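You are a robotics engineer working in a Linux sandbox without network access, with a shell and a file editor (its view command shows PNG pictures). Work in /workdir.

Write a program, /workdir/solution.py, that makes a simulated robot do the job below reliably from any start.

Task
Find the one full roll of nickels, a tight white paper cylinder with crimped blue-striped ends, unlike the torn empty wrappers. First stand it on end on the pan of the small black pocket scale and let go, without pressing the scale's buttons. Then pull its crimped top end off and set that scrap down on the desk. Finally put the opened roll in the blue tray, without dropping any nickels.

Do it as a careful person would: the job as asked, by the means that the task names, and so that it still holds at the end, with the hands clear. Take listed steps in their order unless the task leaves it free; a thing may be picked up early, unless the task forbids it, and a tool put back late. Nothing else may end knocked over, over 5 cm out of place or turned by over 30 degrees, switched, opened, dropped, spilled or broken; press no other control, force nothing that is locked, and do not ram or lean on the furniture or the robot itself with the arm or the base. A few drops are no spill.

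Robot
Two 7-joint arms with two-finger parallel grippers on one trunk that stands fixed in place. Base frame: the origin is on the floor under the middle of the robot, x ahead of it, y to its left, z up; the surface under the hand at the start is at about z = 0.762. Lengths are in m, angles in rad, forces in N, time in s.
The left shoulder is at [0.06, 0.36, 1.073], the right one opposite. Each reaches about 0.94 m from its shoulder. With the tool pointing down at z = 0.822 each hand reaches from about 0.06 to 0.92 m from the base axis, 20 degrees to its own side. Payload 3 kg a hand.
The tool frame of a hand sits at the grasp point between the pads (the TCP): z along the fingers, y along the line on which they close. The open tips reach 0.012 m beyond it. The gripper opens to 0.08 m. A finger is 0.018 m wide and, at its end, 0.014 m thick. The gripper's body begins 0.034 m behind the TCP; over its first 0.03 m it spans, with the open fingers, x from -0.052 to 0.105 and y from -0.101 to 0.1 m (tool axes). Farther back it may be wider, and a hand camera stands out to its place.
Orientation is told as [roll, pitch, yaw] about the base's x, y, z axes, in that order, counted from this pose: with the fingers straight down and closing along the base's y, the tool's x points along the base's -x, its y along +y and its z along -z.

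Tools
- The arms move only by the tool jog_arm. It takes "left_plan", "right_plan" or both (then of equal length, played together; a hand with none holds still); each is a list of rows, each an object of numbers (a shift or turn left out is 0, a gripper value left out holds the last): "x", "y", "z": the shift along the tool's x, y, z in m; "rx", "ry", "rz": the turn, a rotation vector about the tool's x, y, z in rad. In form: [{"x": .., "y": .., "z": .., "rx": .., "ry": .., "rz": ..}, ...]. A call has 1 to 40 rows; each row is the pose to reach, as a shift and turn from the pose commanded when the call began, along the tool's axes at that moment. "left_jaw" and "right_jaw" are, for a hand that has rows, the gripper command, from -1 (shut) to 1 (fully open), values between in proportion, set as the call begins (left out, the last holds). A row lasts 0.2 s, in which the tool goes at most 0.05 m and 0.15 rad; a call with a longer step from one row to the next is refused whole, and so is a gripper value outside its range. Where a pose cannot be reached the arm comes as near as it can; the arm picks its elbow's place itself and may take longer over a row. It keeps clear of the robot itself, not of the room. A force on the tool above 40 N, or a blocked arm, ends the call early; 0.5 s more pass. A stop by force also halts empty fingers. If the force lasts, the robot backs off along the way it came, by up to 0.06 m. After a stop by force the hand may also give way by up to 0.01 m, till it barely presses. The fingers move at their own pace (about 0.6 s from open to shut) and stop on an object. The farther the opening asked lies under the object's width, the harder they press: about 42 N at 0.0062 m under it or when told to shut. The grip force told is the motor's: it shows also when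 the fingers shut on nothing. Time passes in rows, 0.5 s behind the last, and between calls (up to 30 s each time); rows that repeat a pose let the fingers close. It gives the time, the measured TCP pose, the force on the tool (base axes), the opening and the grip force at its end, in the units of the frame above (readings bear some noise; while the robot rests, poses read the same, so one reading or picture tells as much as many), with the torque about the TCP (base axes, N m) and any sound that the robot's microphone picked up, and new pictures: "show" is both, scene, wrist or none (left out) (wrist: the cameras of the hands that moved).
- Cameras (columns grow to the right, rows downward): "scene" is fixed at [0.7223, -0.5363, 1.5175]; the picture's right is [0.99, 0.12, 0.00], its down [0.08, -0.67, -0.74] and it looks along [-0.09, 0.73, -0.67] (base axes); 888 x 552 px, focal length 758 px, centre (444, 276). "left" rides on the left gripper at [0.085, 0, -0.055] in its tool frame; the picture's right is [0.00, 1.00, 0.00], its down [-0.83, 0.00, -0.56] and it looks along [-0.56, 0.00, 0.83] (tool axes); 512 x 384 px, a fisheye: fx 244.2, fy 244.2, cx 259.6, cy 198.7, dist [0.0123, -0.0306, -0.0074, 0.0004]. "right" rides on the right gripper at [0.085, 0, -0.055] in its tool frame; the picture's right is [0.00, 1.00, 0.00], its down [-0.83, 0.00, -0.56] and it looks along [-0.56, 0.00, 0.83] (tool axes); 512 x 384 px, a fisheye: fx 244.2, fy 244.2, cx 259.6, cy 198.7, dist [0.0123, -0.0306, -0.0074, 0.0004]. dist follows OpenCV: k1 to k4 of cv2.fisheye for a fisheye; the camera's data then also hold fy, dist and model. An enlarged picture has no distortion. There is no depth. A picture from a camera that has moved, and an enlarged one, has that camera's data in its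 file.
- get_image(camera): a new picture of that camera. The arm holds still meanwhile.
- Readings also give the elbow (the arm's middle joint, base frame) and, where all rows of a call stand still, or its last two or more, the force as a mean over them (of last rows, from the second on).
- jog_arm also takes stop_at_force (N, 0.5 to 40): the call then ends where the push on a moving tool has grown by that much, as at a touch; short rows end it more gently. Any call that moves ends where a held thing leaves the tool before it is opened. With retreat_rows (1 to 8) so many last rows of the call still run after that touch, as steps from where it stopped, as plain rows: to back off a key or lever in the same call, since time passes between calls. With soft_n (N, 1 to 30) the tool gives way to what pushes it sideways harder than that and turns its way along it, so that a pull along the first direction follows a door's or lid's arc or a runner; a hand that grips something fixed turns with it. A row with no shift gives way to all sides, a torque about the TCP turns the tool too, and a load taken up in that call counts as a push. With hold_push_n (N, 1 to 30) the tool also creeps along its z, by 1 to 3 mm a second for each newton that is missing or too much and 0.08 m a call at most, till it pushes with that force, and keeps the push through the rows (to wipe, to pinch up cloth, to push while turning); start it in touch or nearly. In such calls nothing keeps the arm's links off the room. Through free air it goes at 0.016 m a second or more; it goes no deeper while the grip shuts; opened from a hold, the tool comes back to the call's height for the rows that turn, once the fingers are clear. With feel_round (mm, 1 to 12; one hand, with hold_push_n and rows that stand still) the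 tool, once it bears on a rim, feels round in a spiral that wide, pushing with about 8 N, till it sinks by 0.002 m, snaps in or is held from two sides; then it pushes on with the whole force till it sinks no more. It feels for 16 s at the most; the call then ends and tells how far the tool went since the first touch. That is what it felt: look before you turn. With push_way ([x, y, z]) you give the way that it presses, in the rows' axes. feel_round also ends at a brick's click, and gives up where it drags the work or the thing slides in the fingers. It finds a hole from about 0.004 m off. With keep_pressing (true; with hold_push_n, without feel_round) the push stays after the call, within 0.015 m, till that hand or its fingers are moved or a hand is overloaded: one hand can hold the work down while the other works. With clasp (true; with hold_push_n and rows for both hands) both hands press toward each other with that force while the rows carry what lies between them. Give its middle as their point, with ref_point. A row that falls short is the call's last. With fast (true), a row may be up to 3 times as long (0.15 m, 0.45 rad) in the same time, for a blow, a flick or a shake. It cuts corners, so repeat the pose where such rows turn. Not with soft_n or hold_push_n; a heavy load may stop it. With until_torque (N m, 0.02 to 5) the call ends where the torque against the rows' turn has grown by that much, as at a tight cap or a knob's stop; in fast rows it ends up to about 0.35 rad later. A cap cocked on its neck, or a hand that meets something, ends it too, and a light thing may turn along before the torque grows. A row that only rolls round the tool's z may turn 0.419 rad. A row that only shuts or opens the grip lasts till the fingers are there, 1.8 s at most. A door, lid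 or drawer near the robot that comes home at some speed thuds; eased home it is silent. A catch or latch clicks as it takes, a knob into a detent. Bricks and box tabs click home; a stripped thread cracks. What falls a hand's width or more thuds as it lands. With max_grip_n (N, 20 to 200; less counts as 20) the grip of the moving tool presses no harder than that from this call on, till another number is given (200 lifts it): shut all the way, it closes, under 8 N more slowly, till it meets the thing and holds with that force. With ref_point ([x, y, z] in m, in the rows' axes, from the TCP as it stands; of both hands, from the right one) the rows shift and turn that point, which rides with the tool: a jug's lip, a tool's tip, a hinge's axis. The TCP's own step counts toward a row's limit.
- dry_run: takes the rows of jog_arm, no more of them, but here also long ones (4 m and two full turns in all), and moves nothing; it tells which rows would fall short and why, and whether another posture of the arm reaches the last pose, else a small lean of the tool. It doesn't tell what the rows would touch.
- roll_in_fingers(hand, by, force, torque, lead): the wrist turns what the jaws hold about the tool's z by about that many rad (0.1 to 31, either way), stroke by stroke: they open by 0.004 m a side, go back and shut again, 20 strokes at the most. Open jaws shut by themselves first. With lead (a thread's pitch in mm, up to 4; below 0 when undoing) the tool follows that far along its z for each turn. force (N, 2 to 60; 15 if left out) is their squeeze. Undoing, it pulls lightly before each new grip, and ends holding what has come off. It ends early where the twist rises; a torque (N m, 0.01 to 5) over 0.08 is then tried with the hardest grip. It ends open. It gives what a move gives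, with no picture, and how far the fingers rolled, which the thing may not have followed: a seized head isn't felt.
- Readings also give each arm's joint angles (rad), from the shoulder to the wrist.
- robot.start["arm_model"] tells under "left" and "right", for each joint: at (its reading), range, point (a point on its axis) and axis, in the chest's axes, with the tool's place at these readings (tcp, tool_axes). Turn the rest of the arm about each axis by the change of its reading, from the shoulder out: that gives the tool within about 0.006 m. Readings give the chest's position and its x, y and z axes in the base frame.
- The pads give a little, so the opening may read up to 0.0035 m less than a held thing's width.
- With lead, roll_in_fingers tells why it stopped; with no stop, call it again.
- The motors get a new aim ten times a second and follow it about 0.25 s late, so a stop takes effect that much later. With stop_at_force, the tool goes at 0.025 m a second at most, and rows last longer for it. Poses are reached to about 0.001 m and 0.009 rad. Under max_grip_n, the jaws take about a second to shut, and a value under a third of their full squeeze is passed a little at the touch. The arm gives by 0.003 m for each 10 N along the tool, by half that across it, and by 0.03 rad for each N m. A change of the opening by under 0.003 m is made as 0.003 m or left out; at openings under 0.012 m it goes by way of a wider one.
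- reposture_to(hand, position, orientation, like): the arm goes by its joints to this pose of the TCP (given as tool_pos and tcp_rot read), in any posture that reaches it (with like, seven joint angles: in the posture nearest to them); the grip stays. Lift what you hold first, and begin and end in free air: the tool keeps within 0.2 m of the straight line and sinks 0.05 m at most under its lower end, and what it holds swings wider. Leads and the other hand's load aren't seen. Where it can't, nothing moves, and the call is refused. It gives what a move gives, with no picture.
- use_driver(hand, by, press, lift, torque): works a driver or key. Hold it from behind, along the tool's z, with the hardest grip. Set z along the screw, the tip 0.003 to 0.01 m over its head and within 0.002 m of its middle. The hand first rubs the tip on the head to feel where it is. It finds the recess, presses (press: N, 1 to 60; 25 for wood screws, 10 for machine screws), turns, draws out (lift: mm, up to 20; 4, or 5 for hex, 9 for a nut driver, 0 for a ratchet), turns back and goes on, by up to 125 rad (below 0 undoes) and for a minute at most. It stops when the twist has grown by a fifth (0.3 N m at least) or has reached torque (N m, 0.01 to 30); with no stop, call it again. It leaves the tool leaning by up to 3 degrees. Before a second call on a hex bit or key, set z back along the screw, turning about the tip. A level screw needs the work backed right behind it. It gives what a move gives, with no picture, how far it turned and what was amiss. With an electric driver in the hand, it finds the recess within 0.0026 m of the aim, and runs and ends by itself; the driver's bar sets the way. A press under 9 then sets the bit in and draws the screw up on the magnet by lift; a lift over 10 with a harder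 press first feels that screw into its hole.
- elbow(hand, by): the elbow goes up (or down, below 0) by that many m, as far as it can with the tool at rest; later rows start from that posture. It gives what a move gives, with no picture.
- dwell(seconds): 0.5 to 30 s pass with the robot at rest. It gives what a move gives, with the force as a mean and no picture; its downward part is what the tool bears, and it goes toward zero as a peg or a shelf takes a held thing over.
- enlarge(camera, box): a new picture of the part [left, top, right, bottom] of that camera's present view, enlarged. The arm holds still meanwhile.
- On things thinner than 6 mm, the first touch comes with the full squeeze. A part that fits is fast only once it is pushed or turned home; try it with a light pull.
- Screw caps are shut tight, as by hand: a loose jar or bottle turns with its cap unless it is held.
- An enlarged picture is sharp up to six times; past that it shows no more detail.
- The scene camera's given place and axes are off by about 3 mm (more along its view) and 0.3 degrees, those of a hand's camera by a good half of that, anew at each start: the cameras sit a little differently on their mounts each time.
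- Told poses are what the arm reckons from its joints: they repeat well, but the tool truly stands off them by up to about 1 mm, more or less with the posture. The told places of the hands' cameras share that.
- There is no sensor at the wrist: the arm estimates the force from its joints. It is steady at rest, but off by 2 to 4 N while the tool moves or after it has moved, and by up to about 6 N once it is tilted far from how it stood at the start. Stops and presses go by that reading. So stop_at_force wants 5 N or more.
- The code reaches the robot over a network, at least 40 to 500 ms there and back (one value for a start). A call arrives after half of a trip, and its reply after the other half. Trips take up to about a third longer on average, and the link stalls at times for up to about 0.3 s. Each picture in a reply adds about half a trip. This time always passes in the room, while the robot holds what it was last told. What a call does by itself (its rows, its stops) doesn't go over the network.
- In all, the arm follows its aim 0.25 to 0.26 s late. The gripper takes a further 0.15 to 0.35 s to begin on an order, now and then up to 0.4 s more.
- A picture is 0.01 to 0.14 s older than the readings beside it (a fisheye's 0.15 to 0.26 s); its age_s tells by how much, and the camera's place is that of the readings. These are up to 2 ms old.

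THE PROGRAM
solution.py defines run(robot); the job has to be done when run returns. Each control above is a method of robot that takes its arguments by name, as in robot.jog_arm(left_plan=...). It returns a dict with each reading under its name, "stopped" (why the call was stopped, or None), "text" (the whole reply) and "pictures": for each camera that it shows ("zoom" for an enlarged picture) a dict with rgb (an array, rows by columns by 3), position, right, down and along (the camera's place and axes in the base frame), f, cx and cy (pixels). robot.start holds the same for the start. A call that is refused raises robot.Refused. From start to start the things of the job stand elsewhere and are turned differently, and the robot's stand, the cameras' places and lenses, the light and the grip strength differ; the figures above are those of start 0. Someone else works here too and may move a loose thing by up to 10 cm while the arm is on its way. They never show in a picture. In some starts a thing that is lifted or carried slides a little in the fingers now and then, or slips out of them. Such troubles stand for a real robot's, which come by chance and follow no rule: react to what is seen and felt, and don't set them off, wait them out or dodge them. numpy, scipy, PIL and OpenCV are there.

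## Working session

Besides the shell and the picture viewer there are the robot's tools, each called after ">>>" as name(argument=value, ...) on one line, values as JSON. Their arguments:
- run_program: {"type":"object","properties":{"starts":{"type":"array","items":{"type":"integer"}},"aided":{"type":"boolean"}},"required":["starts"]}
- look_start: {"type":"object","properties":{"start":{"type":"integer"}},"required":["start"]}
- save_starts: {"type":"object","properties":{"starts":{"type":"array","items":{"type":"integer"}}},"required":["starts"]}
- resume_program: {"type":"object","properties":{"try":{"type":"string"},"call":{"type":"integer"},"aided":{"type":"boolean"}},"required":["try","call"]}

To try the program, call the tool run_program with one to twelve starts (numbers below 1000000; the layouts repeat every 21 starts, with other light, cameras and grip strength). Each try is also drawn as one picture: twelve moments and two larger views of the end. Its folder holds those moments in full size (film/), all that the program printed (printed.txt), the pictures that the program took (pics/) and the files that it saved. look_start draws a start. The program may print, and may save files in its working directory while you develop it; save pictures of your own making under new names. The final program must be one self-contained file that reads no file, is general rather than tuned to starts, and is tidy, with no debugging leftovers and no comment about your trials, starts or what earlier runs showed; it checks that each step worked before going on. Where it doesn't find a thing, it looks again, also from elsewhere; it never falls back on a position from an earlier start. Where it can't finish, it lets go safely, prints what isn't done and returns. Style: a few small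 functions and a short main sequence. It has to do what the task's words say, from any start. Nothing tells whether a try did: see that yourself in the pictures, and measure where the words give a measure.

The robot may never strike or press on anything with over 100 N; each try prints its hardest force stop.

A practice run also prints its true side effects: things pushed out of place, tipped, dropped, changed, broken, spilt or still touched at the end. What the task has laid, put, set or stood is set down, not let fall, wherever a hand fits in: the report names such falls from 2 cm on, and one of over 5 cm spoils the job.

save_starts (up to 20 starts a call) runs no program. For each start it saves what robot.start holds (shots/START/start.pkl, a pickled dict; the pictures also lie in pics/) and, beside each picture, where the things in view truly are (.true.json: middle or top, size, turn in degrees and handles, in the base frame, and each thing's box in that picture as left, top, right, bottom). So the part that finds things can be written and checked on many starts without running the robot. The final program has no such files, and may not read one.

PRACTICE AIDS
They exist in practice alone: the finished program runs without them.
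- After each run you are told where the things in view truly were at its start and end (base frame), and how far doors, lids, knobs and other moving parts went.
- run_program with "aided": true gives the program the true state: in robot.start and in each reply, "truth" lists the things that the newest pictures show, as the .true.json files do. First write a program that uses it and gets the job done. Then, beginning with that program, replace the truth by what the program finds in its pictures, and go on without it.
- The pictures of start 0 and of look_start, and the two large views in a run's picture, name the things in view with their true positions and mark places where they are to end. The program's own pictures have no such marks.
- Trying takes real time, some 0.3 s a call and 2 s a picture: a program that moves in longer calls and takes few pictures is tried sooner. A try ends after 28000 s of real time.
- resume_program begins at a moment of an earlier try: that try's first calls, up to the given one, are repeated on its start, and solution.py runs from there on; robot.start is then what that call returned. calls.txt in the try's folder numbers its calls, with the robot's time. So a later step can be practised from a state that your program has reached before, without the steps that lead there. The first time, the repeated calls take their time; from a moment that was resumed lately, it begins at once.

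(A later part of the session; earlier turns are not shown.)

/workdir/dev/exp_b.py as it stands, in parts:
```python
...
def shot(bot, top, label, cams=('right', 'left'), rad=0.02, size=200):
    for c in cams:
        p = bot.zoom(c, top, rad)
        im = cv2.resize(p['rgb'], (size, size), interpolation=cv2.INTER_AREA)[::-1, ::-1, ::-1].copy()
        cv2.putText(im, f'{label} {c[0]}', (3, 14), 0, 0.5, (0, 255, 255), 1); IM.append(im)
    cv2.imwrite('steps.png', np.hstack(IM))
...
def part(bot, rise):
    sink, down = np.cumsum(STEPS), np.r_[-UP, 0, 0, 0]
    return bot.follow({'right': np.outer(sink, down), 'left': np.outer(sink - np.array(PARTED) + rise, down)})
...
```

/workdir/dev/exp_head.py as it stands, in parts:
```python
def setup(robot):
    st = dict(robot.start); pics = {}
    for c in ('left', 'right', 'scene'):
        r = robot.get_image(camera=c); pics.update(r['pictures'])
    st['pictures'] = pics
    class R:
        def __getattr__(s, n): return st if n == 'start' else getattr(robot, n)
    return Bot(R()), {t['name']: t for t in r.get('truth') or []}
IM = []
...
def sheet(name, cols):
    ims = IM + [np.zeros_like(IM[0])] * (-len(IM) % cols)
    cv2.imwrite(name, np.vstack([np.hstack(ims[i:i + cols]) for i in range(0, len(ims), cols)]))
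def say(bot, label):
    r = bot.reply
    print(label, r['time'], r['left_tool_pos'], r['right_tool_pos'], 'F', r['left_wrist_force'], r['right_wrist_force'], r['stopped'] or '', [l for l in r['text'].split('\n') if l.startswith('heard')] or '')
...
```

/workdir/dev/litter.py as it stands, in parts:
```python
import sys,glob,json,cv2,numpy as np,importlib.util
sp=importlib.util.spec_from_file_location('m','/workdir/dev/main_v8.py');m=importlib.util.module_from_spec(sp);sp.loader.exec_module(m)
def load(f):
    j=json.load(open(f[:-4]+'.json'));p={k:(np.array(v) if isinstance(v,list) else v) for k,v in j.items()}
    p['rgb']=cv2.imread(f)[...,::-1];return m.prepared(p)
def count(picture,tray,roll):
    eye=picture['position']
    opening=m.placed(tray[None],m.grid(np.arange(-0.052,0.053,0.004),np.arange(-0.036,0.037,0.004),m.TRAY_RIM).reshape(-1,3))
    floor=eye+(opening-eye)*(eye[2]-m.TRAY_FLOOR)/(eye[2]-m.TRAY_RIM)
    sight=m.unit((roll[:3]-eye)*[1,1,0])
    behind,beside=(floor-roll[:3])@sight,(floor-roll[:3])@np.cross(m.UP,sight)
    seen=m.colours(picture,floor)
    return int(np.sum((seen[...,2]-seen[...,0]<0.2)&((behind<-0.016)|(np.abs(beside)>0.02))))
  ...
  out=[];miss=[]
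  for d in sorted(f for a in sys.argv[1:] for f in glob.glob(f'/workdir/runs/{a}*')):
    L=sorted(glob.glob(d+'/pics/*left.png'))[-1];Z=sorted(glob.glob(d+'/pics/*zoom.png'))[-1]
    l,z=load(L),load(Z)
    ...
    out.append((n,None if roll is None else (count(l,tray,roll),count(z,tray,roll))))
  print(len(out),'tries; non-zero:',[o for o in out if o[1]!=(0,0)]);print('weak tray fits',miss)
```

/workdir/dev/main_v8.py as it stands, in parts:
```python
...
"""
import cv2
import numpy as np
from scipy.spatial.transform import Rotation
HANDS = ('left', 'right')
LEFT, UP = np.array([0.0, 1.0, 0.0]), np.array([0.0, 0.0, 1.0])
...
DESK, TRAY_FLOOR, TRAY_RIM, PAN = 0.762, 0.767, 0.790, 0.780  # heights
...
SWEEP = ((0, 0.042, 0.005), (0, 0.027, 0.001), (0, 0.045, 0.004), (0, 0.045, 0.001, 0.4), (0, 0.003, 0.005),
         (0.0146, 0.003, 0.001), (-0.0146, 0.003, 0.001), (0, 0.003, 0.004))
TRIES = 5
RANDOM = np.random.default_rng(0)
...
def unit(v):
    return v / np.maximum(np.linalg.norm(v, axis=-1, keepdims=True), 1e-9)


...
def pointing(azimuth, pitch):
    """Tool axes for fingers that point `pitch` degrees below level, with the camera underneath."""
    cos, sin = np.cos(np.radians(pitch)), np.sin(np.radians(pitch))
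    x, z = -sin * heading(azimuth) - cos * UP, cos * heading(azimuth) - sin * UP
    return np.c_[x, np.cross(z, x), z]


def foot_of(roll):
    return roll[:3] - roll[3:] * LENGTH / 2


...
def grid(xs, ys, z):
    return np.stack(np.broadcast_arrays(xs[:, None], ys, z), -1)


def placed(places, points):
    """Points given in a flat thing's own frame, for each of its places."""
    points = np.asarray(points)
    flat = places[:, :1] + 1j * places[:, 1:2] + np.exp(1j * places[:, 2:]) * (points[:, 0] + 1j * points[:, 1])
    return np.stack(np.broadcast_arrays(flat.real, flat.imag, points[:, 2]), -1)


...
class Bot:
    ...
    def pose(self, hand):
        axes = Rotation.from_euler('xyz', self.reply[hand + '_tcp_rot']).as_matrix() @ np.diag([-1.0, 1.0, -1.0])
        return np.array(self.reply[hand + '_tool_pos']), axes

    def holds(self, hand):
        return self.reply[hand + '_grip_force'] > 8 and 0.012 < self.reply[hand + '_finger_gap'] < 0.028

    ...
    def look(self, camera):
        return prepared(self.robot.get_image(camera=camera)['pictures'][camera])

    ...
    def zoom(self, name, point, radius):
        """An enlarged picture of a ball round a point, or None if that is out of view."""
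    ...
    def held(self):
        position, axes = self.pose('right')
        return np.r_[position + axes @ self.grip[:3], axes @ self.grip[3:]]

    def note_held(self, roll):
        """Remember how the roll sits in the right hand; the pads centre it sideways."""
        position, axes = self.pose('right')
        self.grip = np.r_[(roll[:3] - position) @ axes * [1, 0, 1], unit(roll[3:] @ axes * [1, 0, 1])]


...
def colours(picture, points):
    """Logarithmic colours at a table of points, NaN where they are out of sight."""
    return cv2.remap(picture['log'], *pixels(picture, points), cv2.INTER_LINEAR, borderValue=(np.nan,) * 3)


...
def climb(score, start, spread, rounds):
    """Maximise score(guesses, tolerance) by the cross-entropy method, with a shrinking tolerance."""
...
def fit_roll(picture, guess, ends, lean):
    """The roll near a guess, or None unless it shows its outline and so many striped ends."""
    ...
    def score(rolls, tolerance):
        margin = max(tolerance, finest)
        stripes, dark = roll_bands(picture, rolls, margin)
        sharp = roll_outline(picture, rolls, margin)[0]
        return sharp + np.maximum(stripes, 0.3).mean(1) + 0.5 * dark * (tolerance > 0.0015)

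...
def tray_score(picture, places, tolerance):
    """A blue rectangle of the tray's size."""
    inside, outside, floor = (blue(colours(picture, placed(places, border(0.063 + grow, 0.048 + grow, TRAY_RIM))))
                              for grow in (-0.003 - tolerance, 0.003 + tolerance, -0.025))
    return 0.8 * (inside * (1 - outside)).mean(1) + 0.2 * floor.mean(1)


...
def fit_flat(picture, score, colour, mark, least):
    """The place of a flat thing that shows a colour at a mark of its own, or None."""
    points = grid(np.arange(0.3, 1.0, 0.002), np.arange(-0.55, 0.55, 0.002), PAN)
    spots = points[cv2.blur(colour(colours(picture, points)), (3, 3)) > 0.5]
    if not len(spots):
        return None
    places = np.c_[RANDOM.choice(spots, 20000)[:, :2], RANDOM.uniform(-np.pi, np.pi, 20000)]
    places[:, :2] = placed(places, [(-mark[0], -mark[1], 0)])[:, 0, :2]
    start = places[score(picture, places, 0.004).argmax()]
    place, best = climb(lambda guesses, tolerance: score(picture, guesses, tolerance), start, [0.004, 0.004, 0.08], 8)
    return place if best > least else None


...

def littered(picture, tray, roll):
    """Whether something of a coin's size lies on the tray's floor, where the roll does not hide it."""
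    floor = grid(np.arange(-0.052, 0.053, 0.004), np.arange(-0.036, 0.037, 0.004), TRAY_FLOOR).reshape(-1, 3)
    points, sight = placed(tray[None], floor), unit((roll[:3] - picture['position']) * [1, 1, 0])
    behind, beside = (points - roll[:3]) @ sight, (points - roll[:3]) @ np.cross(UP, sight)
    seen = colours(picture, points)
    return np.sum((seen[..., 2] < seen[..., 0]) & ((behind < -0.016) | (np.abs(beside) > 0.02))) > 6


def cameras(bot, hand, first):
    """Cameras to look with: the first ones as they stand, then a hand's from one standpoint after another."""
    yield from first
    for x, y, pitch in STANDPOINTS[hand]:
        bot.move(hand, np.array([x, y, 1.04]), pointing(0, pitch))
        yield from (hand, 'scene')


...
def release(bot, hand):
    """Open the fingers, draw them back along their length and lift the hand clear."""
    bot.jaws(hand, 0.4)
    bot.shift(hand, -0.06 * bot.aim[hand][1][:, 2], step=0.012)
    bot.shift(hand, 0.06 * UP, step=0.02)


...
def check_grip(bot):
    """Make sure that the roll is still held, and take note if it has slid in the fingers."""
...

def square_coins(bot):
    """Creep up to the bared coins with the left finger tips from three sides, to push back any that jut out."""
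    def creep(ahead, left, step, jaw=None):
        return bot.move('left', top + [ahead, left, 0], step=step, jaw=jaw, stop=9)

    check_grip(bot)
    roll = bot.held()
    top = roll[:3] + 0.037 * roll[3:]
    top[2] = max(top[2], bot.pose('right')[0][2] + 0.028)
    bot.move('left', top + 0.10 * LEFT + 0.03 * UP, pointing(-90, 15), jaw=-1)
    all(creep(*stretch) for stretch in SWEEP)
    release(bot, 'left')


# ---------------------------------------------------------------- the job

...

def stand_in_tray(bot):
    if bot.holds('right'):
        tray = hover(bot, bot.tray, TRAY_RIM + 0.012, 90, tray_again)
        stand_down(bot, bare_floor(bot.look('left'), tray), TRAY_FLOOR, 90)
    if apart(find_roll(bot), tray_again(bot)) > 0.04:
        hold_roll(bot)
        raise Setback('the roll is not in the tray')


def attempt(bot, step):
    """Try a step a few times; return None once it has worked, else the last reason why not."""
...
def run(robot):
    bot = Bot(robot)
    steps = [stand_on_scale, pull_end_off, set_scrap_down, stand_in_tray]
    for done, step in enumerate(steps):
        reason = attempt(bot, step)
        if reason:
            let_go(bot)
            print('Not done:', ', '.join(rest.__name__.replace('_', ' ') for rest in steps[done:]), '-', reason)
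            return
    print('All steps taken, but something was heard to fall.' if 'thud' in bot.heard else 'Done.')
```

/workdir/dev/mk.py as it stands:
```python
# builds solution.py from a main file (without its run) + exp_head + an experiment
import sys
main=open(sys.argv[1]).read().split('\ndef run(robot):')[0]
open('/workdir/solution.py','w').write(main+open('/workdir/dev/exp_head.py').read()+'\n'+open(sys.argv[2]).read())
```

```bash
cd /workdir && python3 - <<'E'
s=open('dev/main_v8.py').read()
old=s[s.index("    places = np.c_[RANDOM.choice(spots"):s.index("    return place if best > least else None")]
new='''    places = np.c_[RANDOM.choice(spots, 20000)[:, :2], np.linspace(-np.pi, np.pi, 20000)]
    places[:, :2] = placed(places, [(-mark[0], -mark[1], 0)])[:, 0, :2]
    starts = [part[score(picture, part, 0.004).argmax()] for part in np.split(places, 4)]
    fits = [climb(partial(score, picture), start, [0.004, 0.004, 0.08], 8) for start in starts]
    place, best = max(fits, key=lambda fit: fit[1])
'''
s=s.replace(old,new).replace('import cv2\n','from functools import partial\n\nimport cv2\n',1)
open('dev/main_v8.py','w').write(s)
E
cat > dev/litter3.py <<'E'
import sys,glob,pickle,time;sys.path.insert(0,'/workdir/dev')
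from litter import *
def tint(picture,tray,roll):
    eye=picture['position']
    opening=m.placed(tray[None],m.grid(np.arange(-0.052,0.053,0.004),np.arange(-0.036,0.037,0.004),m.TRAY_RIM).reshape(-1,3))
    floor=eye+(opening-eye)*(eye[2]-m.TRAY_FLOOR)/(eye[2]-m.TRAY_RIM)
    sight=m.unit((roll[:3]-eye)*[1,1,0])
    behind,beside=(floor-roll[:3])@sight,(floor-roll[:3])@np.cross(m.UP,sight)
    seen=m.colours(picture,floor);t=(seen[...,2]-seen[...,0])[(behind<-0.016)|(np.abs(beside)>0.02)]
    return t[~np.isnan(t)]
D={};low=[];t0=time.time()
for d in sorted(f for a in sys.argv[1:] for f in glob.glob(f'/workdir/runs/{a}*')):
    l,z=load(sorted(glob.glob(d+'/pics/*left.png'))[-1]),load(sorted(glob.glob(d+'/pics/*zoom.png'))[-1])
    fits=[m.fit_flat(l,m.tray_score,m.blue,(0,0),0.0) for _ in range(3)]
    sc=[float(m.tray_score(l,f[None],0.0006)[0]) for f in fits];tray=fits[0];n=d.split('/')[-1].replace('start','')
    if min(sc)<0.8: low.append((n,np.round(sc,2).tolist()))
    roll=m.fit_roll(z,np.r_[tray[0],tray[1]+0.004,m.TRAY_FLOOR+m.LENGTH/2,m.UP],1,0.07)
    if roll is not None: D[n]=tint(l,tray,roll),tint(z,tray,roll)
print('weak tray fits',low,round(time.time()-t0))
for name,f in (('abs',lambda t:np.sort(t)[5]),('rel',lambda t:np.sort(t)[5]-np.median(t))):
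    for k in (0,1):
        print(name,'left' if k==0 else 'zoom',[(n,round(float(v),2)) for v,n in sorted((f(t[k]),n) for n,t in D.items())[:8]])
E
python3 dev/litter3.py 031 032 036 037 063 064 065
```

```text
weak tray fits [('031_892417', [0.73, 0.73, 0.73])] 38
abs left [('065_697953', -0.27), ('063_352484', -0.12), ('037_812833', -0.1), ('037_861304', -0.06), ('065_138558', 0.04), ('031_892417', 0.22), ('037_352484', 0.36), ('031_232979', 0.38)]
abs zoom [('064_299884', -1.16), ('036_576749', -1.11), ('064_597306', -1.06), ('031_426654', -1.05), ('065_112163', -1.03), ('065_834268', -1.0), ('031_891767', -0.66), ('064_39927', -0.51)]
rel left [('065_697953', -1.11), ('063_352484', -0.97), ('037_812833', -0.87), ('037_861304', -0.83), ('065_138558', -0.59), ('031_892417', -0.56), ('031_232979', -0.46), ('037_324102', -0.38)]
rel zoom [('064_299884', -2.05), ('036_576749', -2.0), ('064_597306', -1.96), ('065_112163', -1.96), ('031_426654', -1.86), ('065_834268', -1.84), ('031_891767', -1.5), ('031_261645', -1.41)]
```

```bash
cd /workdir && python3 - <<'E'
s=open('dev/main_v8.py').read()
a=s.index('def littered(');b=s.index('def cameras(')
s=s[:a]+'''def littered(picture, roll):
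    """Whether something of a coin's size is seen on the tray's floor, before or beside the roll."""
    eye, tray = picture['position'], fit_flat(picture, tray_score, blue, (0, 0), 0.62)
    if tray is None:
        return False
    opening = grid(np.arange(-0.052, 0.053, 0.004), np.arange(-0.036, 0.037, 0.004), TRAY_RIM).reshape(-1, 3)
    floor = eye + (placed(tray[None], opening) - eye) * (eye[2] - TRAY_FLOOR) / (eye[2] - TRAY_RIM)
    sight, seen = unit((roll[:3] - eye) * [1, 1, 0]), colours(picture, floor)
    behind, beside = (floor - roll[:3]) @ sight, (floor - roll[:3]) @ np.cross(UP, sight)
    return np.sum((seen[..., 2] < seen[..., 0]) & ((behind < -0.016) | (np.abs(beside) > 0.02))) > 4


'''+s[b:]
a=s.index('def square_coins(');b=s.index('# ---------------------------------------------------------------- the job')
s=s[:a]+s[b:]
s=s.replace('''def stand_in_tray(bot):''','''def square_coins(bot):
    """Creep up to the bared coins with the left finger tips from three sides, to push back any that jut out."""
    if not bot.holds('right'):
        return
    check_grip(bot)
    top = bot.held()[:3] + 0.037 * bot.held()[3:]
    top[2] = max(top[2], bot.pose('right')[0][2] + 0.028)
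    if bot.move('left', top + 0.08 * LEFT + 0.02 * UP, pointing(-90, 15), jaw=-1):
        for x, y, step, jaw in SWEEP:
            if not bot.move('left', top + [x, y, 0], step=step, jaw=jaw, stop=9):
                break
        release(bot, 'left')


def stand_in_tray(bot):''')
a=s.index('SWEEP = ');b=s.index('TRIES = 5')
s=s[:a]+'''SWEEP = ((0, 0.042, 0.005, -1), (0, 0.027, 0.001, -1), (0, 0.045, 0.004, -1), (0, 0.050, 0.001, 0.4),  # x, y, step, jaw
         (0, 0.003, 0.005, 0.4), (0.0146, 0.003, 0.001, 0.4), (-0.0146, 0.003, 0.001, 0.4), (0, 0.003, 0.004, 0.4))
'''+s[b:]
s=s.replace('set_scrap_down, stand_in_tray]','set_scrap_down, square_coins, stand_in_tray]')
s=s.replace('''    print('All steps taken, but something was heard to fall.' if 'thud' in bot.heard else 'Done.')''',
'''    fallen = 'thud' in bot.heard or any(littered(bot.look(hand), bot.standing) for hand in HANDS)
    print('Not done as asked: all steps were taken, but something has fallen.' if fallen else 'Done.')''')
open('dev/main_v8.py','w').write(s)
E
cat > dev/exp_sq3.py <<'E'
def run(robot):
    bot, T = setup(robot)
    bot.note_held(np.r_[T['nickel roll']['centre'], UP]); bot.ends = 1
    bot.tray = np.r_[bot.held()[:2], 0.0]
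    top = foot_of(bot.held()) + 0.072 * UP
    shot(bot, top, 'before', cams=('right',))
    move = bot.move
    def logged(*a, **k):
        ok = move(*a, **k)
        if not ok or 'heard' in bot.reply['text']: say(bot, ok)
        return ok
    bot.move = logged
    print(attempt(bot, square_coins), 'elbow', bot.reply['left_elbow'], 'top', top.round(3))
    shot(bot, top, 'after', cams=('right',))
    bot.move = move
    print(attempt(bot, stand_in_tray), bot.heard, [bool(littered(bot.look(h), bot.standing)) for h in HANDS])
    shot(bot, bot.standing[:3] + 0.032 * UP, 'end', rad=0.022)
    IM[:] = [cv2.resize(i, (160, 160), interpolation=cv2.INTER_AREA) for i in IM]
    sheet('steps.png', 4)
E
python3 dev/mk.py dev/main_v8.py dev/exp_sq3.py; for d in 037_start812833 037_start352484 032_start440158 036_start400314 031_start577971 036_start688374; do echo $d $(sed -n 55,63p runs/$d/calls.txt | awk '{print $1":"$4}'); done
```

```text
037_start812833 55:jog_arm 56:jog_arm 57:jog_arm 58:jog_arm 59:jog_arm 60:get_image 61:jog_arm 62:enlarge 63:jog_arm
037_start352484 55:jog_arm 56:jog_arm 57:jog_arm 58:jog_arm 59:get_image 60:jog_arm 61:enlarge 62:jog_arm 63:get_image
032_start440158 55:jog_arm 56:jog_arm 57:jog_arm 58:jog_arm 59:get_image 60:jog_arm 61:enlarge 62:jog_arm 63:get_image
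036_start400314 55:jog_arm 56:jog_arm 57:jog_arm 58:jog_arm 59:get_image 60:jog_arm 61:enlarge 62:jog_arm 63:get_image
031_start577971 55:jog_arm 56:jog_arm 57:jog_arm 58:jog_arm 59:get_image 60:jog_arm 61:enlarge 62:jog_arm 63:get_image
036_start688374 55:jog_arm 56:jog_arm 57:jog_arm 58:jog_arm 59:get_image 60:jog_arm 61:enlarge 62:jog_arm 63:get_image
```

>>> resume_program(try="065_start697953", call=59, aided=true)

```text
start 697953: the program ran to its end; ended at 151 s after 34 calls; force stops 0; side effects: none; picture: runs/070_start697953/film.png
truly, at the start (base frame, m): nickel roll middle [0.873, -0.057, 0.803], turned -90.0 degrees; scale pan top [0.75, 0.17, 0.78], turned -90.0 degrees; coin tray middle [0.557, -0.195, 0.776], turned -73.0 degrees; nickel middle [0.65, -0.31, 0.763], turned -80.0 degrees; nickel middle [0.65, -0.377, 0.763], turned -100.0 degrees; nickel middle [0.648, -0.251, 0.763], turned -90.0 degrees; nickel middle [0.649, -0.4, 0.763], turned -75.0 degrees; small loupe lens middle [0.713, -0.328, 0.771], turned to -0.0 degrees (shut 0.0, open -170.0); folding loupe middle [0.72, -0.319, 0.771], turned -90.0 degrees; nickel middle [0.649, -0.423, 0.763], turned -85.0 degrees; large loupe lens middle [0.734, -0.287, 0.771], turned to -145.0 degrees (shut 0.0, open -170.0); nickel middle [0.651, -0.187, 0.763], turned -10.0 degrees; nickel middle [0.653, -0.478, 0.763], turned -90.0 degrees; nickel middle [0.649, -0.163, 0.763], turned -5.0 degrees; nickel middle [0.653, -0.501, 0.763], turned -110.0 degrees; nickel middle [0.648, -0.136, 0.763], turned -12.0 degrees
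truly, at the end (base frame, m): nickel roll middle [0.558, -0.187, 0.807], turned -22.0 degrees; scale pan top [0.75, 0.17, 0.78], turned -90.0 degrees; coin tray middle [0.557, -0.195, 0.776], turned -72.0 degrees; nickel middle [0.648, -0.251, 0.763], turned -90.0 degrees; nickel middle [0.651, -0.187, 0.763], turned -10.0 degrees; nickel middle [0.65, -0.31, 0.763], turned -80.0 degrees; nickel middle [0.649, -0.163, 0.763], turned -5.0 degrees; nickel middle [0.648, -0.136, 0.763], turned -12.0 degrees; nickel middle [0.646, -0.11, 0.763], turned -20.0 degrees; small loupe lens middle [0.713, -0.328, 0.771], turned to -0.0 degrees (shut 0.0, open -170.0); nickel middle [0.644, -0.086, 0.763], turned -15.0 degrees; folding loupe middle [0.72, -0.319, 0.771], turned -90.0 degrees; large loupe lens middle [0.734, -0.287, 0.771], turned to -145.0 degrees (shut 0.0, open -170.0); scale tare button middle [0.678, 0.142, 0.775], slid to -0.0 (shut 0.0, open 0.002); crimped wrapper end middle [0.499, 0.205, 0.767], turned -22.0 degrees; torn coin wrapper middle [0.87, -0.309, 0.791], turned -90.0 degrees
truly, parts that move: small loupe lens turns from 0 (shut) to -170 (open) degrees: -0 at the start, -0 to -0 on the way, -0 at the end; large loupe lens turns from 0 (shut) to -170 (open) degrees: -145 at the start, -145 to -145 on the way, -145 at the end; scale power button slides from 0 (shut) to 2 (open) mm: -0 at the start, -0 to -0 on the way, -0 at the end; scale tare button slides from 0 (shut) to 2 (open) mm: -0 at the start, -0 to -0 on the way, -0 at the end; microscope power button slides from 0 (shut) to 2 (open) mm: -0 at the start, -0 to -0 on the way, -0 at the end
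None elbow [0.2117, 0.215, 1.3228] top [ 0.553 -0.197  0.907]
None  [False, False]
```

>>> resume_program(try="064_start52151", call=59, aided=true)

```text
start 52151: the program ran to its end; ended at 148 s after 34 calls; force stops 0; side effects: none; picture: runs/071_start52151/film.png
truly, at the start (base frame, m): nickel roll middle [0.873, -0.007, 0.803], turned -90.0 degrees; scale pan top [0.75, 0.22, 0.78], turned -90.0 degrees; coin tray middle [0.561, -0.055, 0.776], turned -91.0 degrees; nickel middle [0.648, -0.201, 0.763], turned -90.0 degrees; nickel middle [0.65, -0.26, 0.763], turned -80.0 degrees; nickel middle [0.651, -0.137, 0.763], turned -10.0 degrees; nickel middle [0.649, -0.113, 0.763], turned -5.0 degrees; nickel middle [0.648, -0.086, 0.763], turned -12.0 degrees; nickel middle [0.65, -0.327, 0.763], turned -100.0 degrees; nickel middle [0.646, -0.06, 0.763], turned -20.0 degrees; nickel middle [0.649, -0.35, 0.763], turned -75.0 degrees; small loupe lens middle [0.713, -0.278, 0.771], turned to -0.0 degrees (shut 0.0, open -170.0); nickel middle [0.644, -0.036, 0.763], turned -15.0 degrees; folding loupe middle [0.72, -0.269, 0.771], turned -90.0 degrees; nickel middle [0.649, -0.373, 0.763], turned -85.0 degrees; large loupe lens middle [0.734, -0.237, 0.771], turned to -145.0 degrees (shut 0.0, open -170.0)
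truly, at the end (base frame, m): nickel roll middle [0.562, -0.052, 0.807], turned -26.0 degrees; scale pan top [0.75, 0.22, 0.78], turned -90.0 degrees; coin tray middle [0.561, -0.055, 0.776], turned -91.0 degrees; nickel middle [0.648, -0.086, 0.763], turned -12.0 degrees; nickel middle [0.649, -0.113, 0.763], turned -5.0 degrees; nickel middle [0.646, -0.06, 0.763], turned -20.0 degrees; nickel middle [0.651, -0.137, 0.763], turned -10.0 degrees; nickel middle [0.644, -0.036, 0.763], turned -15.0 degrees; nickel middle [0.648, -0.201, 0.763], turned -90.0 degrees; nickel middle [0.65, -0.26, 0.763], turned -80.0 degrees; crimped wrapper end middle [0.5, 0.206, 0.767], turned -28.0 degrees; scale tare button middle [0.678, 0.192, 0.775], slid to -0.0 (shut 0.0, open 0.002); large loupe lens middle [0.734, -0.237, 0.771], turned to -145.0 degrees (shut 0.0, open -170.0); folding loupe middle [0.72, -0.269, 0.771], turned -90.0 degrees; small loupe lens middle [0.713, -0.278, 0.771], turned to -0.0 degrees (shut 0.0, open -170.0); scale power button middle [0.678, 0.248, 0.775], slid to -0.0 (shut 0.0, open 0.002)
truly, parts that move: small loupe lens turns from 0 (shut) to -170 (open) degrees: -0 at the start, -0 to -0 on the way, -0 at the end; large loupe lens turns from 0 (shut) to -170 (open) degrees: -145 at the start, -145 to -145 on the way, -145 at the end; scale power button slides from 0 (shut) to 2 (open) mm: -0 at the start, -0 to -0 on the way, -0 at the end; scale tare button slides from 0 (shut) to 2 (open) mm: -0 at the start, -0 to -0 on the way, -0 at the end; scale pan slides from 0 (shut) to 3 (open) mm: 0 at the start, 0 to 0 on the way, 0 at the end
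False 124.6 [0.5522, -0.0582, 0.9117] [0.5586, -0.0642, 0.8828] F [-1.2, -0.4, -2.7] [-0.6, -0.7, -3.1] stopped in row 4 (left hand): the force on the tool changed by as much as was asked (hand on the other arm); the commanded pose now lies on the row's line, as far along as the tool got 
None elbow [0.2059, 0.2769, 1.353] top [ 0.557 -0.061  0.906]
None  [True, True]
```

>>> resume_program(try="037_start812833", call=60, aided=true)

```text
start 812833: the program ran to its end; ended at 147 s after 34 calls; force stops 0; side effects: none; picture: runs/072_start812833/film.png
truly, at the start (base frame, m): nickel roll middle [0.873, -0.007, 0.803], turned -90.0 degrees; scale pan top [0.75, 0.22, 0.78], turned -90.0 degrees; coin tray middle [0.548, -0.01, 0.776], turned 44.0 degrees; focus ring middle [0.788, 0.39, 0.896], turned to 0.0 degrees (shut 0.0, open 180.0); scale power button middle [0.678, 0.248, 0.775], slid to -0.0 (shut 0.0, open 0.002); scale tare button middle [0.678, 0.192, 0.775], slid to -0.0 (shut 0.0, open 0.002); coin microscope middle [0.8, 0.39, 0.896], turned -90.0 degrees; coin case lid middle [0.569, 0.535, 0.785], turned to -0.0 degrees (shut 0.0, open 105.0); microscope power button middle [0.742, 0.335, 0.777], slid to -0.0 (shut 0.0, open 0.002); nickel middle [0.602, 0.519, 0.773], turned -70.0 degrees; coin case middle [0.57, 0.535, 0.77], turned -90.0 degrees; pocket scale middle [0.73, 0.22, 0.767], turned -90.0 degrees; scale pan middle [0.75, 0.22, 0.779], slid to 0.0 (shut 0.0, open 0.003); nickel middle [0.602, 0.551, 0.773], turned -80.0 degrees; nickel middle [0.65, -0.26, 0.763], turned -80.0 degrees; nickel middle [0.648, -0.201, 0.763], turned -90.0 degrees
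truly, at the end (base frame, m): nickel roll middle [0.546, -0.003, 0.807], turned -28.0 degrees; scale pan top [0.75, 0.22, 0.78], turned -90.0 degrees; coin tray middle [0.548, -0.01, 0.776], turned 44.0 degrees; nickel middle [0.644, -0.036, 0.763], turned -15.0 degrees; nickel middle [0.646, -0.06, 0.763], turned -20.0 degrees; nickel middle [0.648, -0.086, 0.763], turned -12.0 degrees; nickel middle [0.649, -0.113, 0.763], turned -5.0 degrees; nickel middle [0.651, -0.137, 0.763], turned -10.0 degrees; crimped wrapper end middle [0.501, 0.202, 0.767], turned -28.0 degrees; nickel middle [0.648, -0.201, 0.763], turned -90.0 degrees; scale tare button middle [0.678, 0.192, 0.775], slid to -0.0 (shut 0.0, open 0.002); scale power button middle [0.678, 0.248, 0.775], slid to -0.0 (shut 0.0, open 0.002); nickel middle [0.65, -0.26, 0.763], turned -80.0 degrees; pocket scale middle [0.73, 0.22, 0.767], turned -90.0 degrees; scale pan middle [0.75, 0.22, 0.779], slid to 0.0 (shut 0.0, open 0.003); large loupe lens middle [0.734, -0.237, 0.771], turned to -145.0 degrees (shut 0.0, open -170.0)
truly, parts that move: focus ring turns from 0 (shut) to 180 (open) degrees: 0 at the start, 0 to 0 on the way, 0 at the end; scale power button slides from 0 (shut) to 2 (open) mm: -0 at the start, -0 to -0 on the way, -0 at the end; scale tare button slides from 0 (shut) to 2 (open) mm: -0 at the start, -0 to -0 on the way, -0 at the end; coin case lid turns from 0 (shut) to 105 (open) degrees: -0 at the start, -0 to -0 on the way, -0 at the end; microscope power button slides from 0 (shut) to 2 (open) mm: -0 at the start, -0 to -0 on the way, -0 at the end; scale pan slides from 0 (shut) to 3 (open) mm: 0 at the start, 0 to 3 on the way, 0 at the end; small loupe lens turns from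 0 (shut) to -170 (open) degrees: -0 at the start, -0 to -0 on the way, -0 at the end; large loupe lens turns from 0 (shut) to -170 (open) degrees: -145 at the start, -145 to -145 on the way, -145 at the end
None elbow [0.1999, 0.3, 1.3619] top [ 0.545 -0.016  0.907]
None  [True, True]
```

>>> resume_program(try="037_start352484", call=59, aided=true)

```text
start 352484: the program ran to its end; ended at 150 s after 34 calls; force stops 0; side effects: none; picture: runs/073_start352484/film.png
truly, at the start (base frame, m): nickel roll middle [0.873, -0.007, 0.803], turned -90.0 degrees; scale pan top [0.75, 0.22, 0.78], turned -90.0 degrees; coin tray middle [0.55, 0.029, 0.776], turned 180.0 degrees; nickel middle [0.648, -0.201, 0.763], turned -90.0 degrees; nickel middle [0.65, -0.26, 0.763], turned -80.0 degrees; small loupe lens middle [0.713, -0.278, 0.771], turned to -0.0 degrees (shut 0.0, open -170.0); nickel middle [0.651, -0.137, 0.763], turned -10.0 degrees; nickel middle [0.65, -0.327, 0.763], turned -100.0 degrees; folding loupe middle [0.72, -0.269, 0.771], turned -90.0 degrees; large loupe lens middle [0.734, -0.237, 0.771], turned to -145.0 degrees (shut 0.0, open -170.0); nickel middle [0.649, -0.113, 0.763], turned -5.0 degrees; nickel middle [0.649, -0.35, 0.763], turned -75.0 degrees; nickel middle [0.649, -0.373, 0.763], turned -85.0 degrees; nickel middle [0.648, -0.086, 0.763], turned -12.0 degrees; nickel middle [0.646, -0.06, 0.763], turned -20.0 degrees; nickel middle [0.644, -0.036, 0.763], turned -15.0 degrees
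truly, at the end (base frame, m): nickel roll middle [0.526, 0.039, 0.807], turned -28.0 degrees; scale pan top [0.75, 0.22, 0.78], turned -90.0 degrees; coin tray middle [0.55, 0.029, 0.776], turned 180.0 degrees; nickel middle [0.644, -0.036, 0.763], turned -15.0 degrees; nickel middle [0.646, -0.06, 0.763], turned -20.0 degrees; nickel middle [0.648, -0.086, 0.763], turned -12.0 degrees; crimped wrapper end middle [0.501, 0.204, 0.767], turned -28.0 degrees; nickel middle [0.649, -0.113, 0.763], turned -5.0 degrees; nickel middle [0.651, -0.137, 0.763], turned -10.0 degrees; scale tare button middle [0.678, 0.192, 0.775], slid to -0.0 (shut 0.0, open 0.002); scale power button middle [0.678, 0.248, 0.775], slid to -0.0 (shut 0.0, open 0.002); nickel middle [0.648, -0.201, 0.763], turned -90.0 degrees; pocket scale middle [0.73, 0.22, 0.767], turned -90.0 degrees; scale pan middle [0.75, 0.22, 0.779], slid to 0.0 (shut 0.0, open 0.003); nickel middle [0.65, -0.26, 0.763], turned -80.0 degrees; microscope power button middle [0.742, 0.335, 0.777], slid to -0.0 (shut 0.0, open 0.002)
truly, parts that move: small loupe lens turns from 0 (shut) to -170 (open) degrees: -0 at the start, -0 to -0 on the way, -0 at the end; large loupe lens turns from 0 (shut) to -170 (open) degrees: -145 at the start, -145 to -145 on the way, -145 at the end; scale power button slides from 0 (shut) to 2 (open) mm: -0 at the start, -0 to -0 on the way, -0 at the end; scale tare button slides from 0 (shut) to 2 (open) mm: -0 at the start, -0 to -0 on the way, -0 at the end; scale pan slides from 0 (shut) to 3 (open) mm: 0 at the start, 0 to 0 on the way, 0 at the end; microscope power button slides from 0 (shut) to 2 (open) mm: -0 at the start, -0 to -0 on the way, -0 at the end
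None elbow [0.197, 0.3079, 1.3648] top [0.544 0.027 0.905]
None  [True, True]
```

>>> resume_program(try="036_start400314", call=59, aided=true)

```text
start 400314: the program ran to its end; ended at 141 s after 34 calls; force stops 0; side effects: none; picture: runs/074_start400314/film.png
truly, at the start (base frame, m): nickel roll middle [0.873, -0.057, 0.803], turned -90.0 degrees; scale pan top [0.75, 0.17, 0.78], turned -90.0 degrees; coin tray middle [0.548, -0.111, 0.776], turned 49.0 degrees; focus ring middle [0.788, 0.34, 0.896], turned to 0.0 degrees (shut 0.0, open 180.0); scale power button middle [0.678, 0.198, 0.775], slid to -0.0 (shut 0.0, open 0.002); coin microscope middle [0.8, 0.34, 0.896], turned -90.0 degrees; scale tare button middle [0.678, 0.142, 0.775], slid to -0.0 (shut 0.0, open 0.002); scale pan middle [0.75, 0.17, 0.779], slid to 0.0 (shut 0.0, open 0.003); pocket scale middle [0.73, 0.17, 0.767], turned -90.0 degrees; microscope power button middle [0.742, 0.285, 0.777], slid to -0.0 (shut 0.0, open 0.002); nickel middle [0.648, -0.251, 0.763], turned -90.0 degrees; crimped wrapper end middle [0.875, -0.058, 0.836], turned -90.0 degrees; nickel middle [0.65, -0.31, 0.763], turned -80.0 degrees; nickel middle [0.651, -0.187, 0.763], turned -10.0 degrees; torn coin wrapper middle [0.95, 0.127, 0.779], turned -90.0 degrees; nickel middle [0.602, 0.469, 0.773], turned -70.0 degrees
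truly, at the end (base frame, m): nickel roll middle [0.548, -0.099, 0.807], turned -21.0 degrees; scale pan top [0.75, 0.17, 0.78], turned -90.0 degrees; coin tray middle [0.548, -0.111, 0.776], turned 49.0 degrees; nickel middle [0.649, -0.163, 0.763], turned -5.0 degrees; nickel middle [0.648, -0.136, 0.763], turned -12.0 degrees; nickel middle [0.646, -0.11, 0.763], turned -20.0 degrees; nickel middle [0.651, -0.187, 0.763], turned -10.0 degrees; nickel middle [0.644, -0.086, 0.763], turned -15.0 degrees; nickel middle [0.648, -0.251, 0.763], turned -90.0 degrees; scale tare button middle [0.678, 0.142, 0.775], slid to -0.0 (shut 0.0, open 0.002); crimped wrapper end middle [0.5, 0.204, 0.767], turned -22.0 degrees; large loupe lens middle [0.734, -0.287, 0.771], turned to -145.0 degrees (shut 0.0, open -170.0); folding loupe middle [0.72, -0.319, 0.771], turned -90.0 degrees; small loupe lens middle [0.713, -0.328, 0.771], turned to -0.0 degrees (shut 0.0, open -170.0); scale power button middle [0.678, 0.198, 0.775], slid to -0.0 (shut 0.0, open 0.002); pocket scale middle [0.73, 0.17, 0.767], turned -90.0 degrees
truly, parts that move: focus ring turns from 0 (shut) to 180 (open) degrees: 0 at the start, 0 to 0 on the way, 0 at the end; scale power button slides from 0 (shut) to 2 (open) mm: -0 at the start, -0 to -0 on the way, -0 at the end; scale tare button slides from 0 (shut) to 2 (open) mm: -0 at the start, -0 to -0 on the way, -0 at the end; scale pan slides from 0 (shut) to 3 (open) mm: 0 at the start, 0 to 2.6 on the way, 0 at the end; microscope power button slides from 0 (shut) to 2 (open) mm: -0 at the start, -0 to -0 on the way, -0 at the end; coin case lid turns from 0 (shut) to 105 (open) degrees: -0 at the start, -0 to -0 on the way, -0 at the end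; large loupe lens turns from 0 (shut) to -170 (open) degrees: -145 at the start, -145 to -145 on the way, -145 at the end; small loupe lens turns from 0 (shut) to -170 (open) degrees: -0 at the start, -0 to -0 on the way, -0 at the end
None elbow [0.206, 0.2581, 1.3471] top [ 0.546 -0.105  0.902]
None  [False, False]
```

>>> resume_program(try="032_start440158", call=59, aided=true)

```text
start 440158: the program ran to its end; ended at 135 s after 34 calls; force stops 0; side effects: none; picture: runs/075_start440158/film.png
truly, at the start (base frame, m): nickel roll middle [0.873, -0.006, 0.803], turned -90.0 degrees; scale pan top [0.75, 0.22, 0.78], turned -90.0 degrees; coin tray middle [0.54, -0.063, 0.776], turned 87.0 degrees; nickel middle [0.651, -0.26, 0.763], turned -80.0 degrees; nickel middle [0.65, -0.327, 0.763], turned -100.0 degrees; small loupe lens middle [0.713, -0.278, 0.771], turned to -0.0 degrees (shut 0.0, open -170.0); nickel middle [0.648, -0.201, 0.763], turned -90.0 degrees; folding loupe middle [0.72, -0.269, 0.771], turned -90.0 degrees; nickel middle [0.649, -0.35, 0.763], turned -75.0 degrees; large loupe lens middle [0.734, -0.237, 0.771], turned to -145.0 degrees (shut 0.0, open -170.0); nickel middle [0.649, -0.373, 0.763], turned -85.0 degrees; nickel middle [0.651, -0.137, 0.763], turned -10.0 degrees; nickel middle [0.649, -0.112, 0.763], turned -5.0 degrees; nickel middle [0.653, -0.428, 0.763], turned -90.0 degrees; nickel middle [0.653, -0.451, 0.763], turned -110.0 degrees; nickel middle [0.648, -0.086, 0.763], turned -12.0 degrees
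truly, at the end (base frame, m): nickel roll middle [0.535, -0.053, 0.806], turned -27.0 degrees; scale pan top [0.75, 0.22, 0.78], turned -90.0 degrees; coin tray middle [0.54, -0.063, 0.776], turned 87.0 degrees; nickel middle [0.649, -0.112, 0.763], turned -5.0 degrees; nickel middle [0.648, -0.086, 0.763], turned -12.0 degrees; nickel middle [0.651, -0.137, 0.763], turned -10.0 degrees; nickel middle [0.646, -0.06, 0.763], turned -20.0 degrees; nickel middle [0.644, -0.036, 0.763], turned -15.0 degrees; nickel middle [0.648, -0.201, 0.763], turned -90.0 degrees; crimped wrapper end middle [0.501, 0.203, 0.767], turned -27.0 degrees; nickel middle [0.651, -0.26, 0.763], turned -80.0 degrees; scale tare button middle [0.678, 0.192, 0.775], slid to -0.0 (shut 0.0, open 0.002); large loupe lens middle [0.734, -0.237, 0.771], turned to -145.0 degrees (shut 0.0, open -170.0); folding loupe middle [0.72, -0.269, 0.771], turned -90.0 degrees; small loupe lens middle [0.713, -0.278, 0.771], turned to -0.0 degrees (shut 0.0, open -170.0); nickel middle [0.65, -0.327, 0.763], turned -100.0 degrees
truly, parts that move: small loupe lens turns from 0 (shut) to -170 (open) degrees: -0 at the start, -0 to -0 on the way, -0 at the end; large loupe lens turns from 0 (shut) to -170 (open) degrees: -145 at the start, -145 to -145 on the way, -145 at the end; scale power button slides from 0 (shut) to 2 (open) mm: -0 at the start, -0 to -0 on the way, -0 at the end; focus ring turns from 0 (shut) to 180 (open) degrees: 0 at the start, 0 to 0 on the way, 0 at the end; scale tare button slides from 0 (shut) to 2 (open) mm: -0 at the start, -0 to -0 on the way, -0 at the end; coin case lid turns from 0 (shut) to 105 (open) degrees: -0 at the start, -0 to -0 on the way, -0 at the end; scale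 pan slides from 0 (shut) to 3 (open) mm: 0 at the start, 0 to 3 on the way, 0 at the end; microscope power button slides from 0 (shut) to 2 (open) mm: -0 at the start, -0 to -0 on the way, -0 at the end
None elbow [0.1979, 0.284, 1.359] top [ 0.536 -0.066  0.906]
None  [False, False]
```

```bash
cd /workdir && cp dev/main_v7.py solution.py && python3 - <<'E'
import glob,cv2,numpy as np
ims=[]
for f in sorted(glob.glob('runs/07[0-5]*/steps.png')):
    im=cv2.imread(f);cv2.putText(im,f.split('start')[1].split('/')[0],(3,155),0,0.5,(0,255,255),1);ims.append(im)
ims+=[np.zeros_like(ims[0])]*(len(ims)%2)
cv2.imwrite('/tmp/s.png',np.vstack([np.hstack(ims[i:i+2]) for i in range(0,len(ims),2)]))
E
```

```text
(no output)
```

View /tmp/s.png

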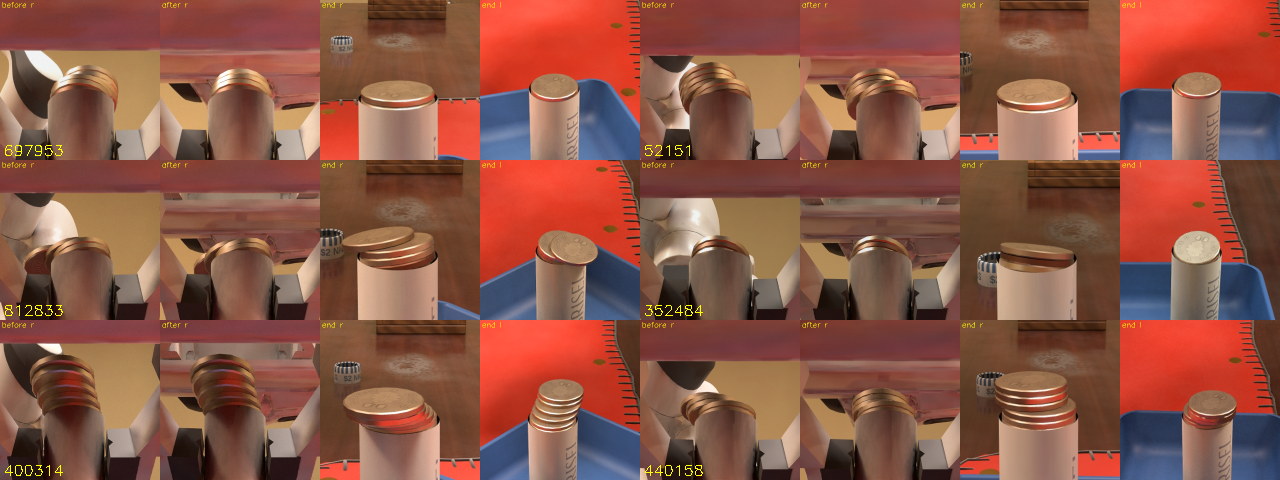

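```bash
cd /workdir && python3 - <<'E'
import glob,cv2,numpy as np
ims=[]
for d in ('070_start697953','071_start52151'):
    L=sorted(glob.glob(f'runs/{d}/pics/*left.png'))[-1];R=sorted(glob.glob(f'runs/{d}/pics/*right.png'))[-1]
    for f,(a,b,c,e) in ((L,(150,330,170,350)),(R,(100,384,110,400))):
        ims.append(cv2.resize(cv2.imread(f)[::-1,::-1][a:b,c:e],(300,300),interpolation=cv2.INTER_CUBIC))
cv2.imwrite('/tmp/s.png',np.hstack(ims))
E
```

```text
(no output)
```

View /tmp/s.png

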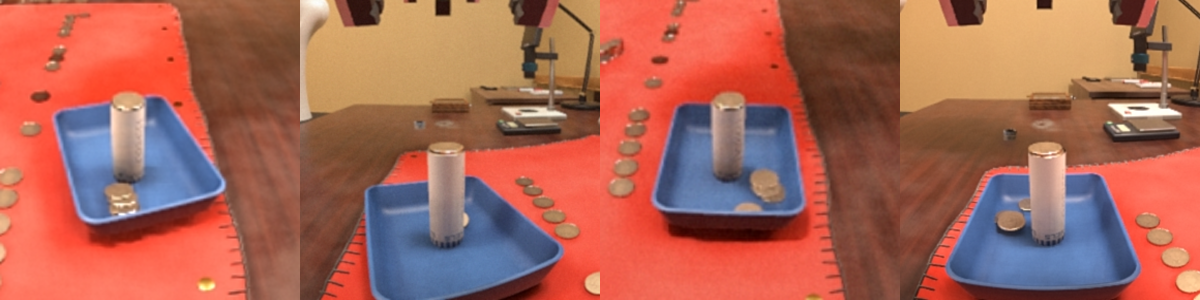

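```bash
cd /workdir && cat > dev/litter4.py <<'E'
import sys,glob;sys.path.insert(0,'/workdir/dev')
from litter import *
def tint(picture,roll):
    eye,tray=picture['position'],m.fit_flat(picture,m.tray_score,m.blue,(0,0),0.62)
    if tray is None: return None
    opening=m.placed(tray[None],m.grid(np.arange(-0.052,0.053,0.004),np.arange(-0.036,0.037,0.004),m.TRAY_RIM).reshape(-1,3))
    floor=eye+(opening-eye)*(eye[2]-m.TRAY_FLOOR)/(eye[2]-m.TRAY_RIM)
    sight=m.unit((roll[:3]-eye)*[1,1,0])
    behind,beside=(floor-roll[:3])@sight,(floor-roll[:3])@np.cross(m.UP,sight)
    seen=m.colours(picture,floor);t=(seen[...,2]-seen[...,0])[(behind<-0.016)|(np.abs(beside)>0.02)]
    t=np.sort(t[~np.isnan(t)]);return [round(float(v),2) for v in (t[5],np.median(t),t[5]-np.median(t))]
rows=[]
for d in sorted(f for a in sys.argv[1:] for f in glob.glob(f'/workdir/runs/{a}*')):
    n=d.split('/')[-1].replace('start','');new=int(n[:3])>=70 and int(n[:3])<=75
    l=load(sorted(glob.glob(d+'/pics/*left.png'))[-1]);z=load(sorted(glob.glob(d+'/pics/*zoom.png'))[-3 if new else -1])
    tray=m.fit_flat(l,m.tray_score,m.blue,(0,0),0.0)
    roll=m.fit_roll(z,np.r_[tray[0],tray[1]+0.004,m.TRAY_FLOOR+m.LENGTH/2,m.UP],1,0.07)
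    if roll is None: print(n,'no roll');continue
    rows.append((n,tint(l,roll),tint(load(sorted(glob.glob(d+'/pics/*right.png'))[-1]),roll) if int(n[:3])>=70 else ''))
rows.sort(key=lambda r:r[1][2] if r[1] else -9)
for k,r in enumerate(rows):
    if k<12 or r[2]: print(*r)
E
python3 dev/litter4.py 031 032 036 037 063 064 065 07
```

```text
032_271118 no roll
065_697953 [-0.27, 0.85, -1.11] 
070_697953 [-0.19, 0.83, -1.02] [0.48, 0.78, -0.3]
072_812833 [-0.2, 0.82, -1.02] [-0.2, 0.82, -1.02]
071_52151 [-0.37, 0.63, -1.0] [-0.12, 0.96, -1.08]
063_352484 [-0.12, 0.85, -0.97] 
073_352484 [-0.09, 0.87, -0.96] [-0.24, 0.81, -1.05]
037_812833 [-0.1, 0.77, -0.87] 
037_861304 [-0.05, 0.78, -0.83] 
065_138558 [0.05, 0.63, -0.59] 
031_892417 [0.22, 0.77, -0.56] 
031_232979 [0.42, 0.84, -0.42] 
037_352484 [0.36, 0.71, -0.35] 
074_400314 [0.38, 0.6, -0.23] [0.6, 0.78, -0.18]
075_440158 [0.56, 0.78, -0.22] [0.63, 0.91, -0.27]
```

```bash
cd /workdir && python3 - <<'E'
import sys,glob;sys.path.insert(0,'/workdir/dev')
from litter import *
d='runs/070_start697953'
print([f.split('/')[-1] for f in sorted(glob.glob(d+'/pics/*.png'))[-7:]])
for f in sorted(glob.glob(d+'/pics/*left.png'))[-2:]:
    l=load(f);roll=np.r_[0.558,-0.187,0.807,m.UP]
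    print(f[-12:],[bool(m.littered(l,roll)) for _ in range(8)])
    for _ in range(3):
        t=m.fit_flat(l,m.tray_score,m.blue,(0,0),0.0);print(t.round(3),m.tray_score(l,t[None],0.0006).round(2))
E
```

```text
['105_left.png', '113_zoom.png', '114_left.png', '115_left.png', '116_right.png', '117_zoom.png', '118_zoom.png']
114_left.png [True, True, True, True, True, True, True, True]
[ 0.556 -0.192  1.882] [0.86]
[ 0.556 -0.193 -1.259] [0.86]
[ 0.556 -0.193 -1.258] [0.86]
115_left.png [True, True, True, True, True, True, True, True]
[ 0.556 -0.191  1.867] [0.87]
[ 0.556 -0.191  1.873] [0.87]
[ 0.556 -0.191  1.876] [0.87]
```

```bash
cd /workdir && python3 - <<'E'
import sys,glob;sys.path.insert(0,'/workdir/dev')
from litter import *
d='runs/070_start697953/pics/'
z=load(d+'113_zoom.png');l=load(d+'115_left.png')
for _ in range(5):
    r=m.fit_roll(z,np.r_[0.558,-0.187,0.807,m.UP],1,0.07);print(r.round(4),m.littered(l,r))
A=[];b=[]
for f in ('117_zoom.png','118_zoom.png'):
    p=load(d+f);h,w=p['rgb'].shape[:2]
    ray=m.unit(p['along']+p['right']*(w/2-p['cx'])/p['f']+p['down']*(h/2-p['cy'])/p['f'])
    M=np.eye(3)-np.outer(ray,ray);A.append(M);b.append(M@p['position'])
print('live estimate',np.linalg.lstsq(np.vstack(A),np.concatenate(b),rcond=None)[0].round(4)-0.032*m.UP)
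E
diff <(sed -n '/^def littered/,/^def cameras/p' runs/070_start697953/solution.py) <(sed -n '/^def littered/,/^def cameras/p' dev/main_v8.py) && echo same; cat runs/070_start697953/printed.txt
```

```text
[ 0.5577 -0.1878  0.8057 -0.0093 -0.0374  0.9993] True
[ 0.5577 -0.1879  0.8057 -0.0093 -0.0386  0.9992] True
[ 0.5577 -0.1878  0.8057 -0.0095 -0.0385  0.9992] True
[ 0.5577 -0.1879  0.8057 -0.0094 -0.0389  0.9992] True
[ 0.5577 -0.1879  0.8057 -0.0093 -0.0383  0.9992] True
live estimate [ 0.5577 -0.1888  0.805 ]
same
None elbow [0.2117, 0.215, 1.3228] top [ 0.553 -0.197  0.907]
None  [False, False]
```

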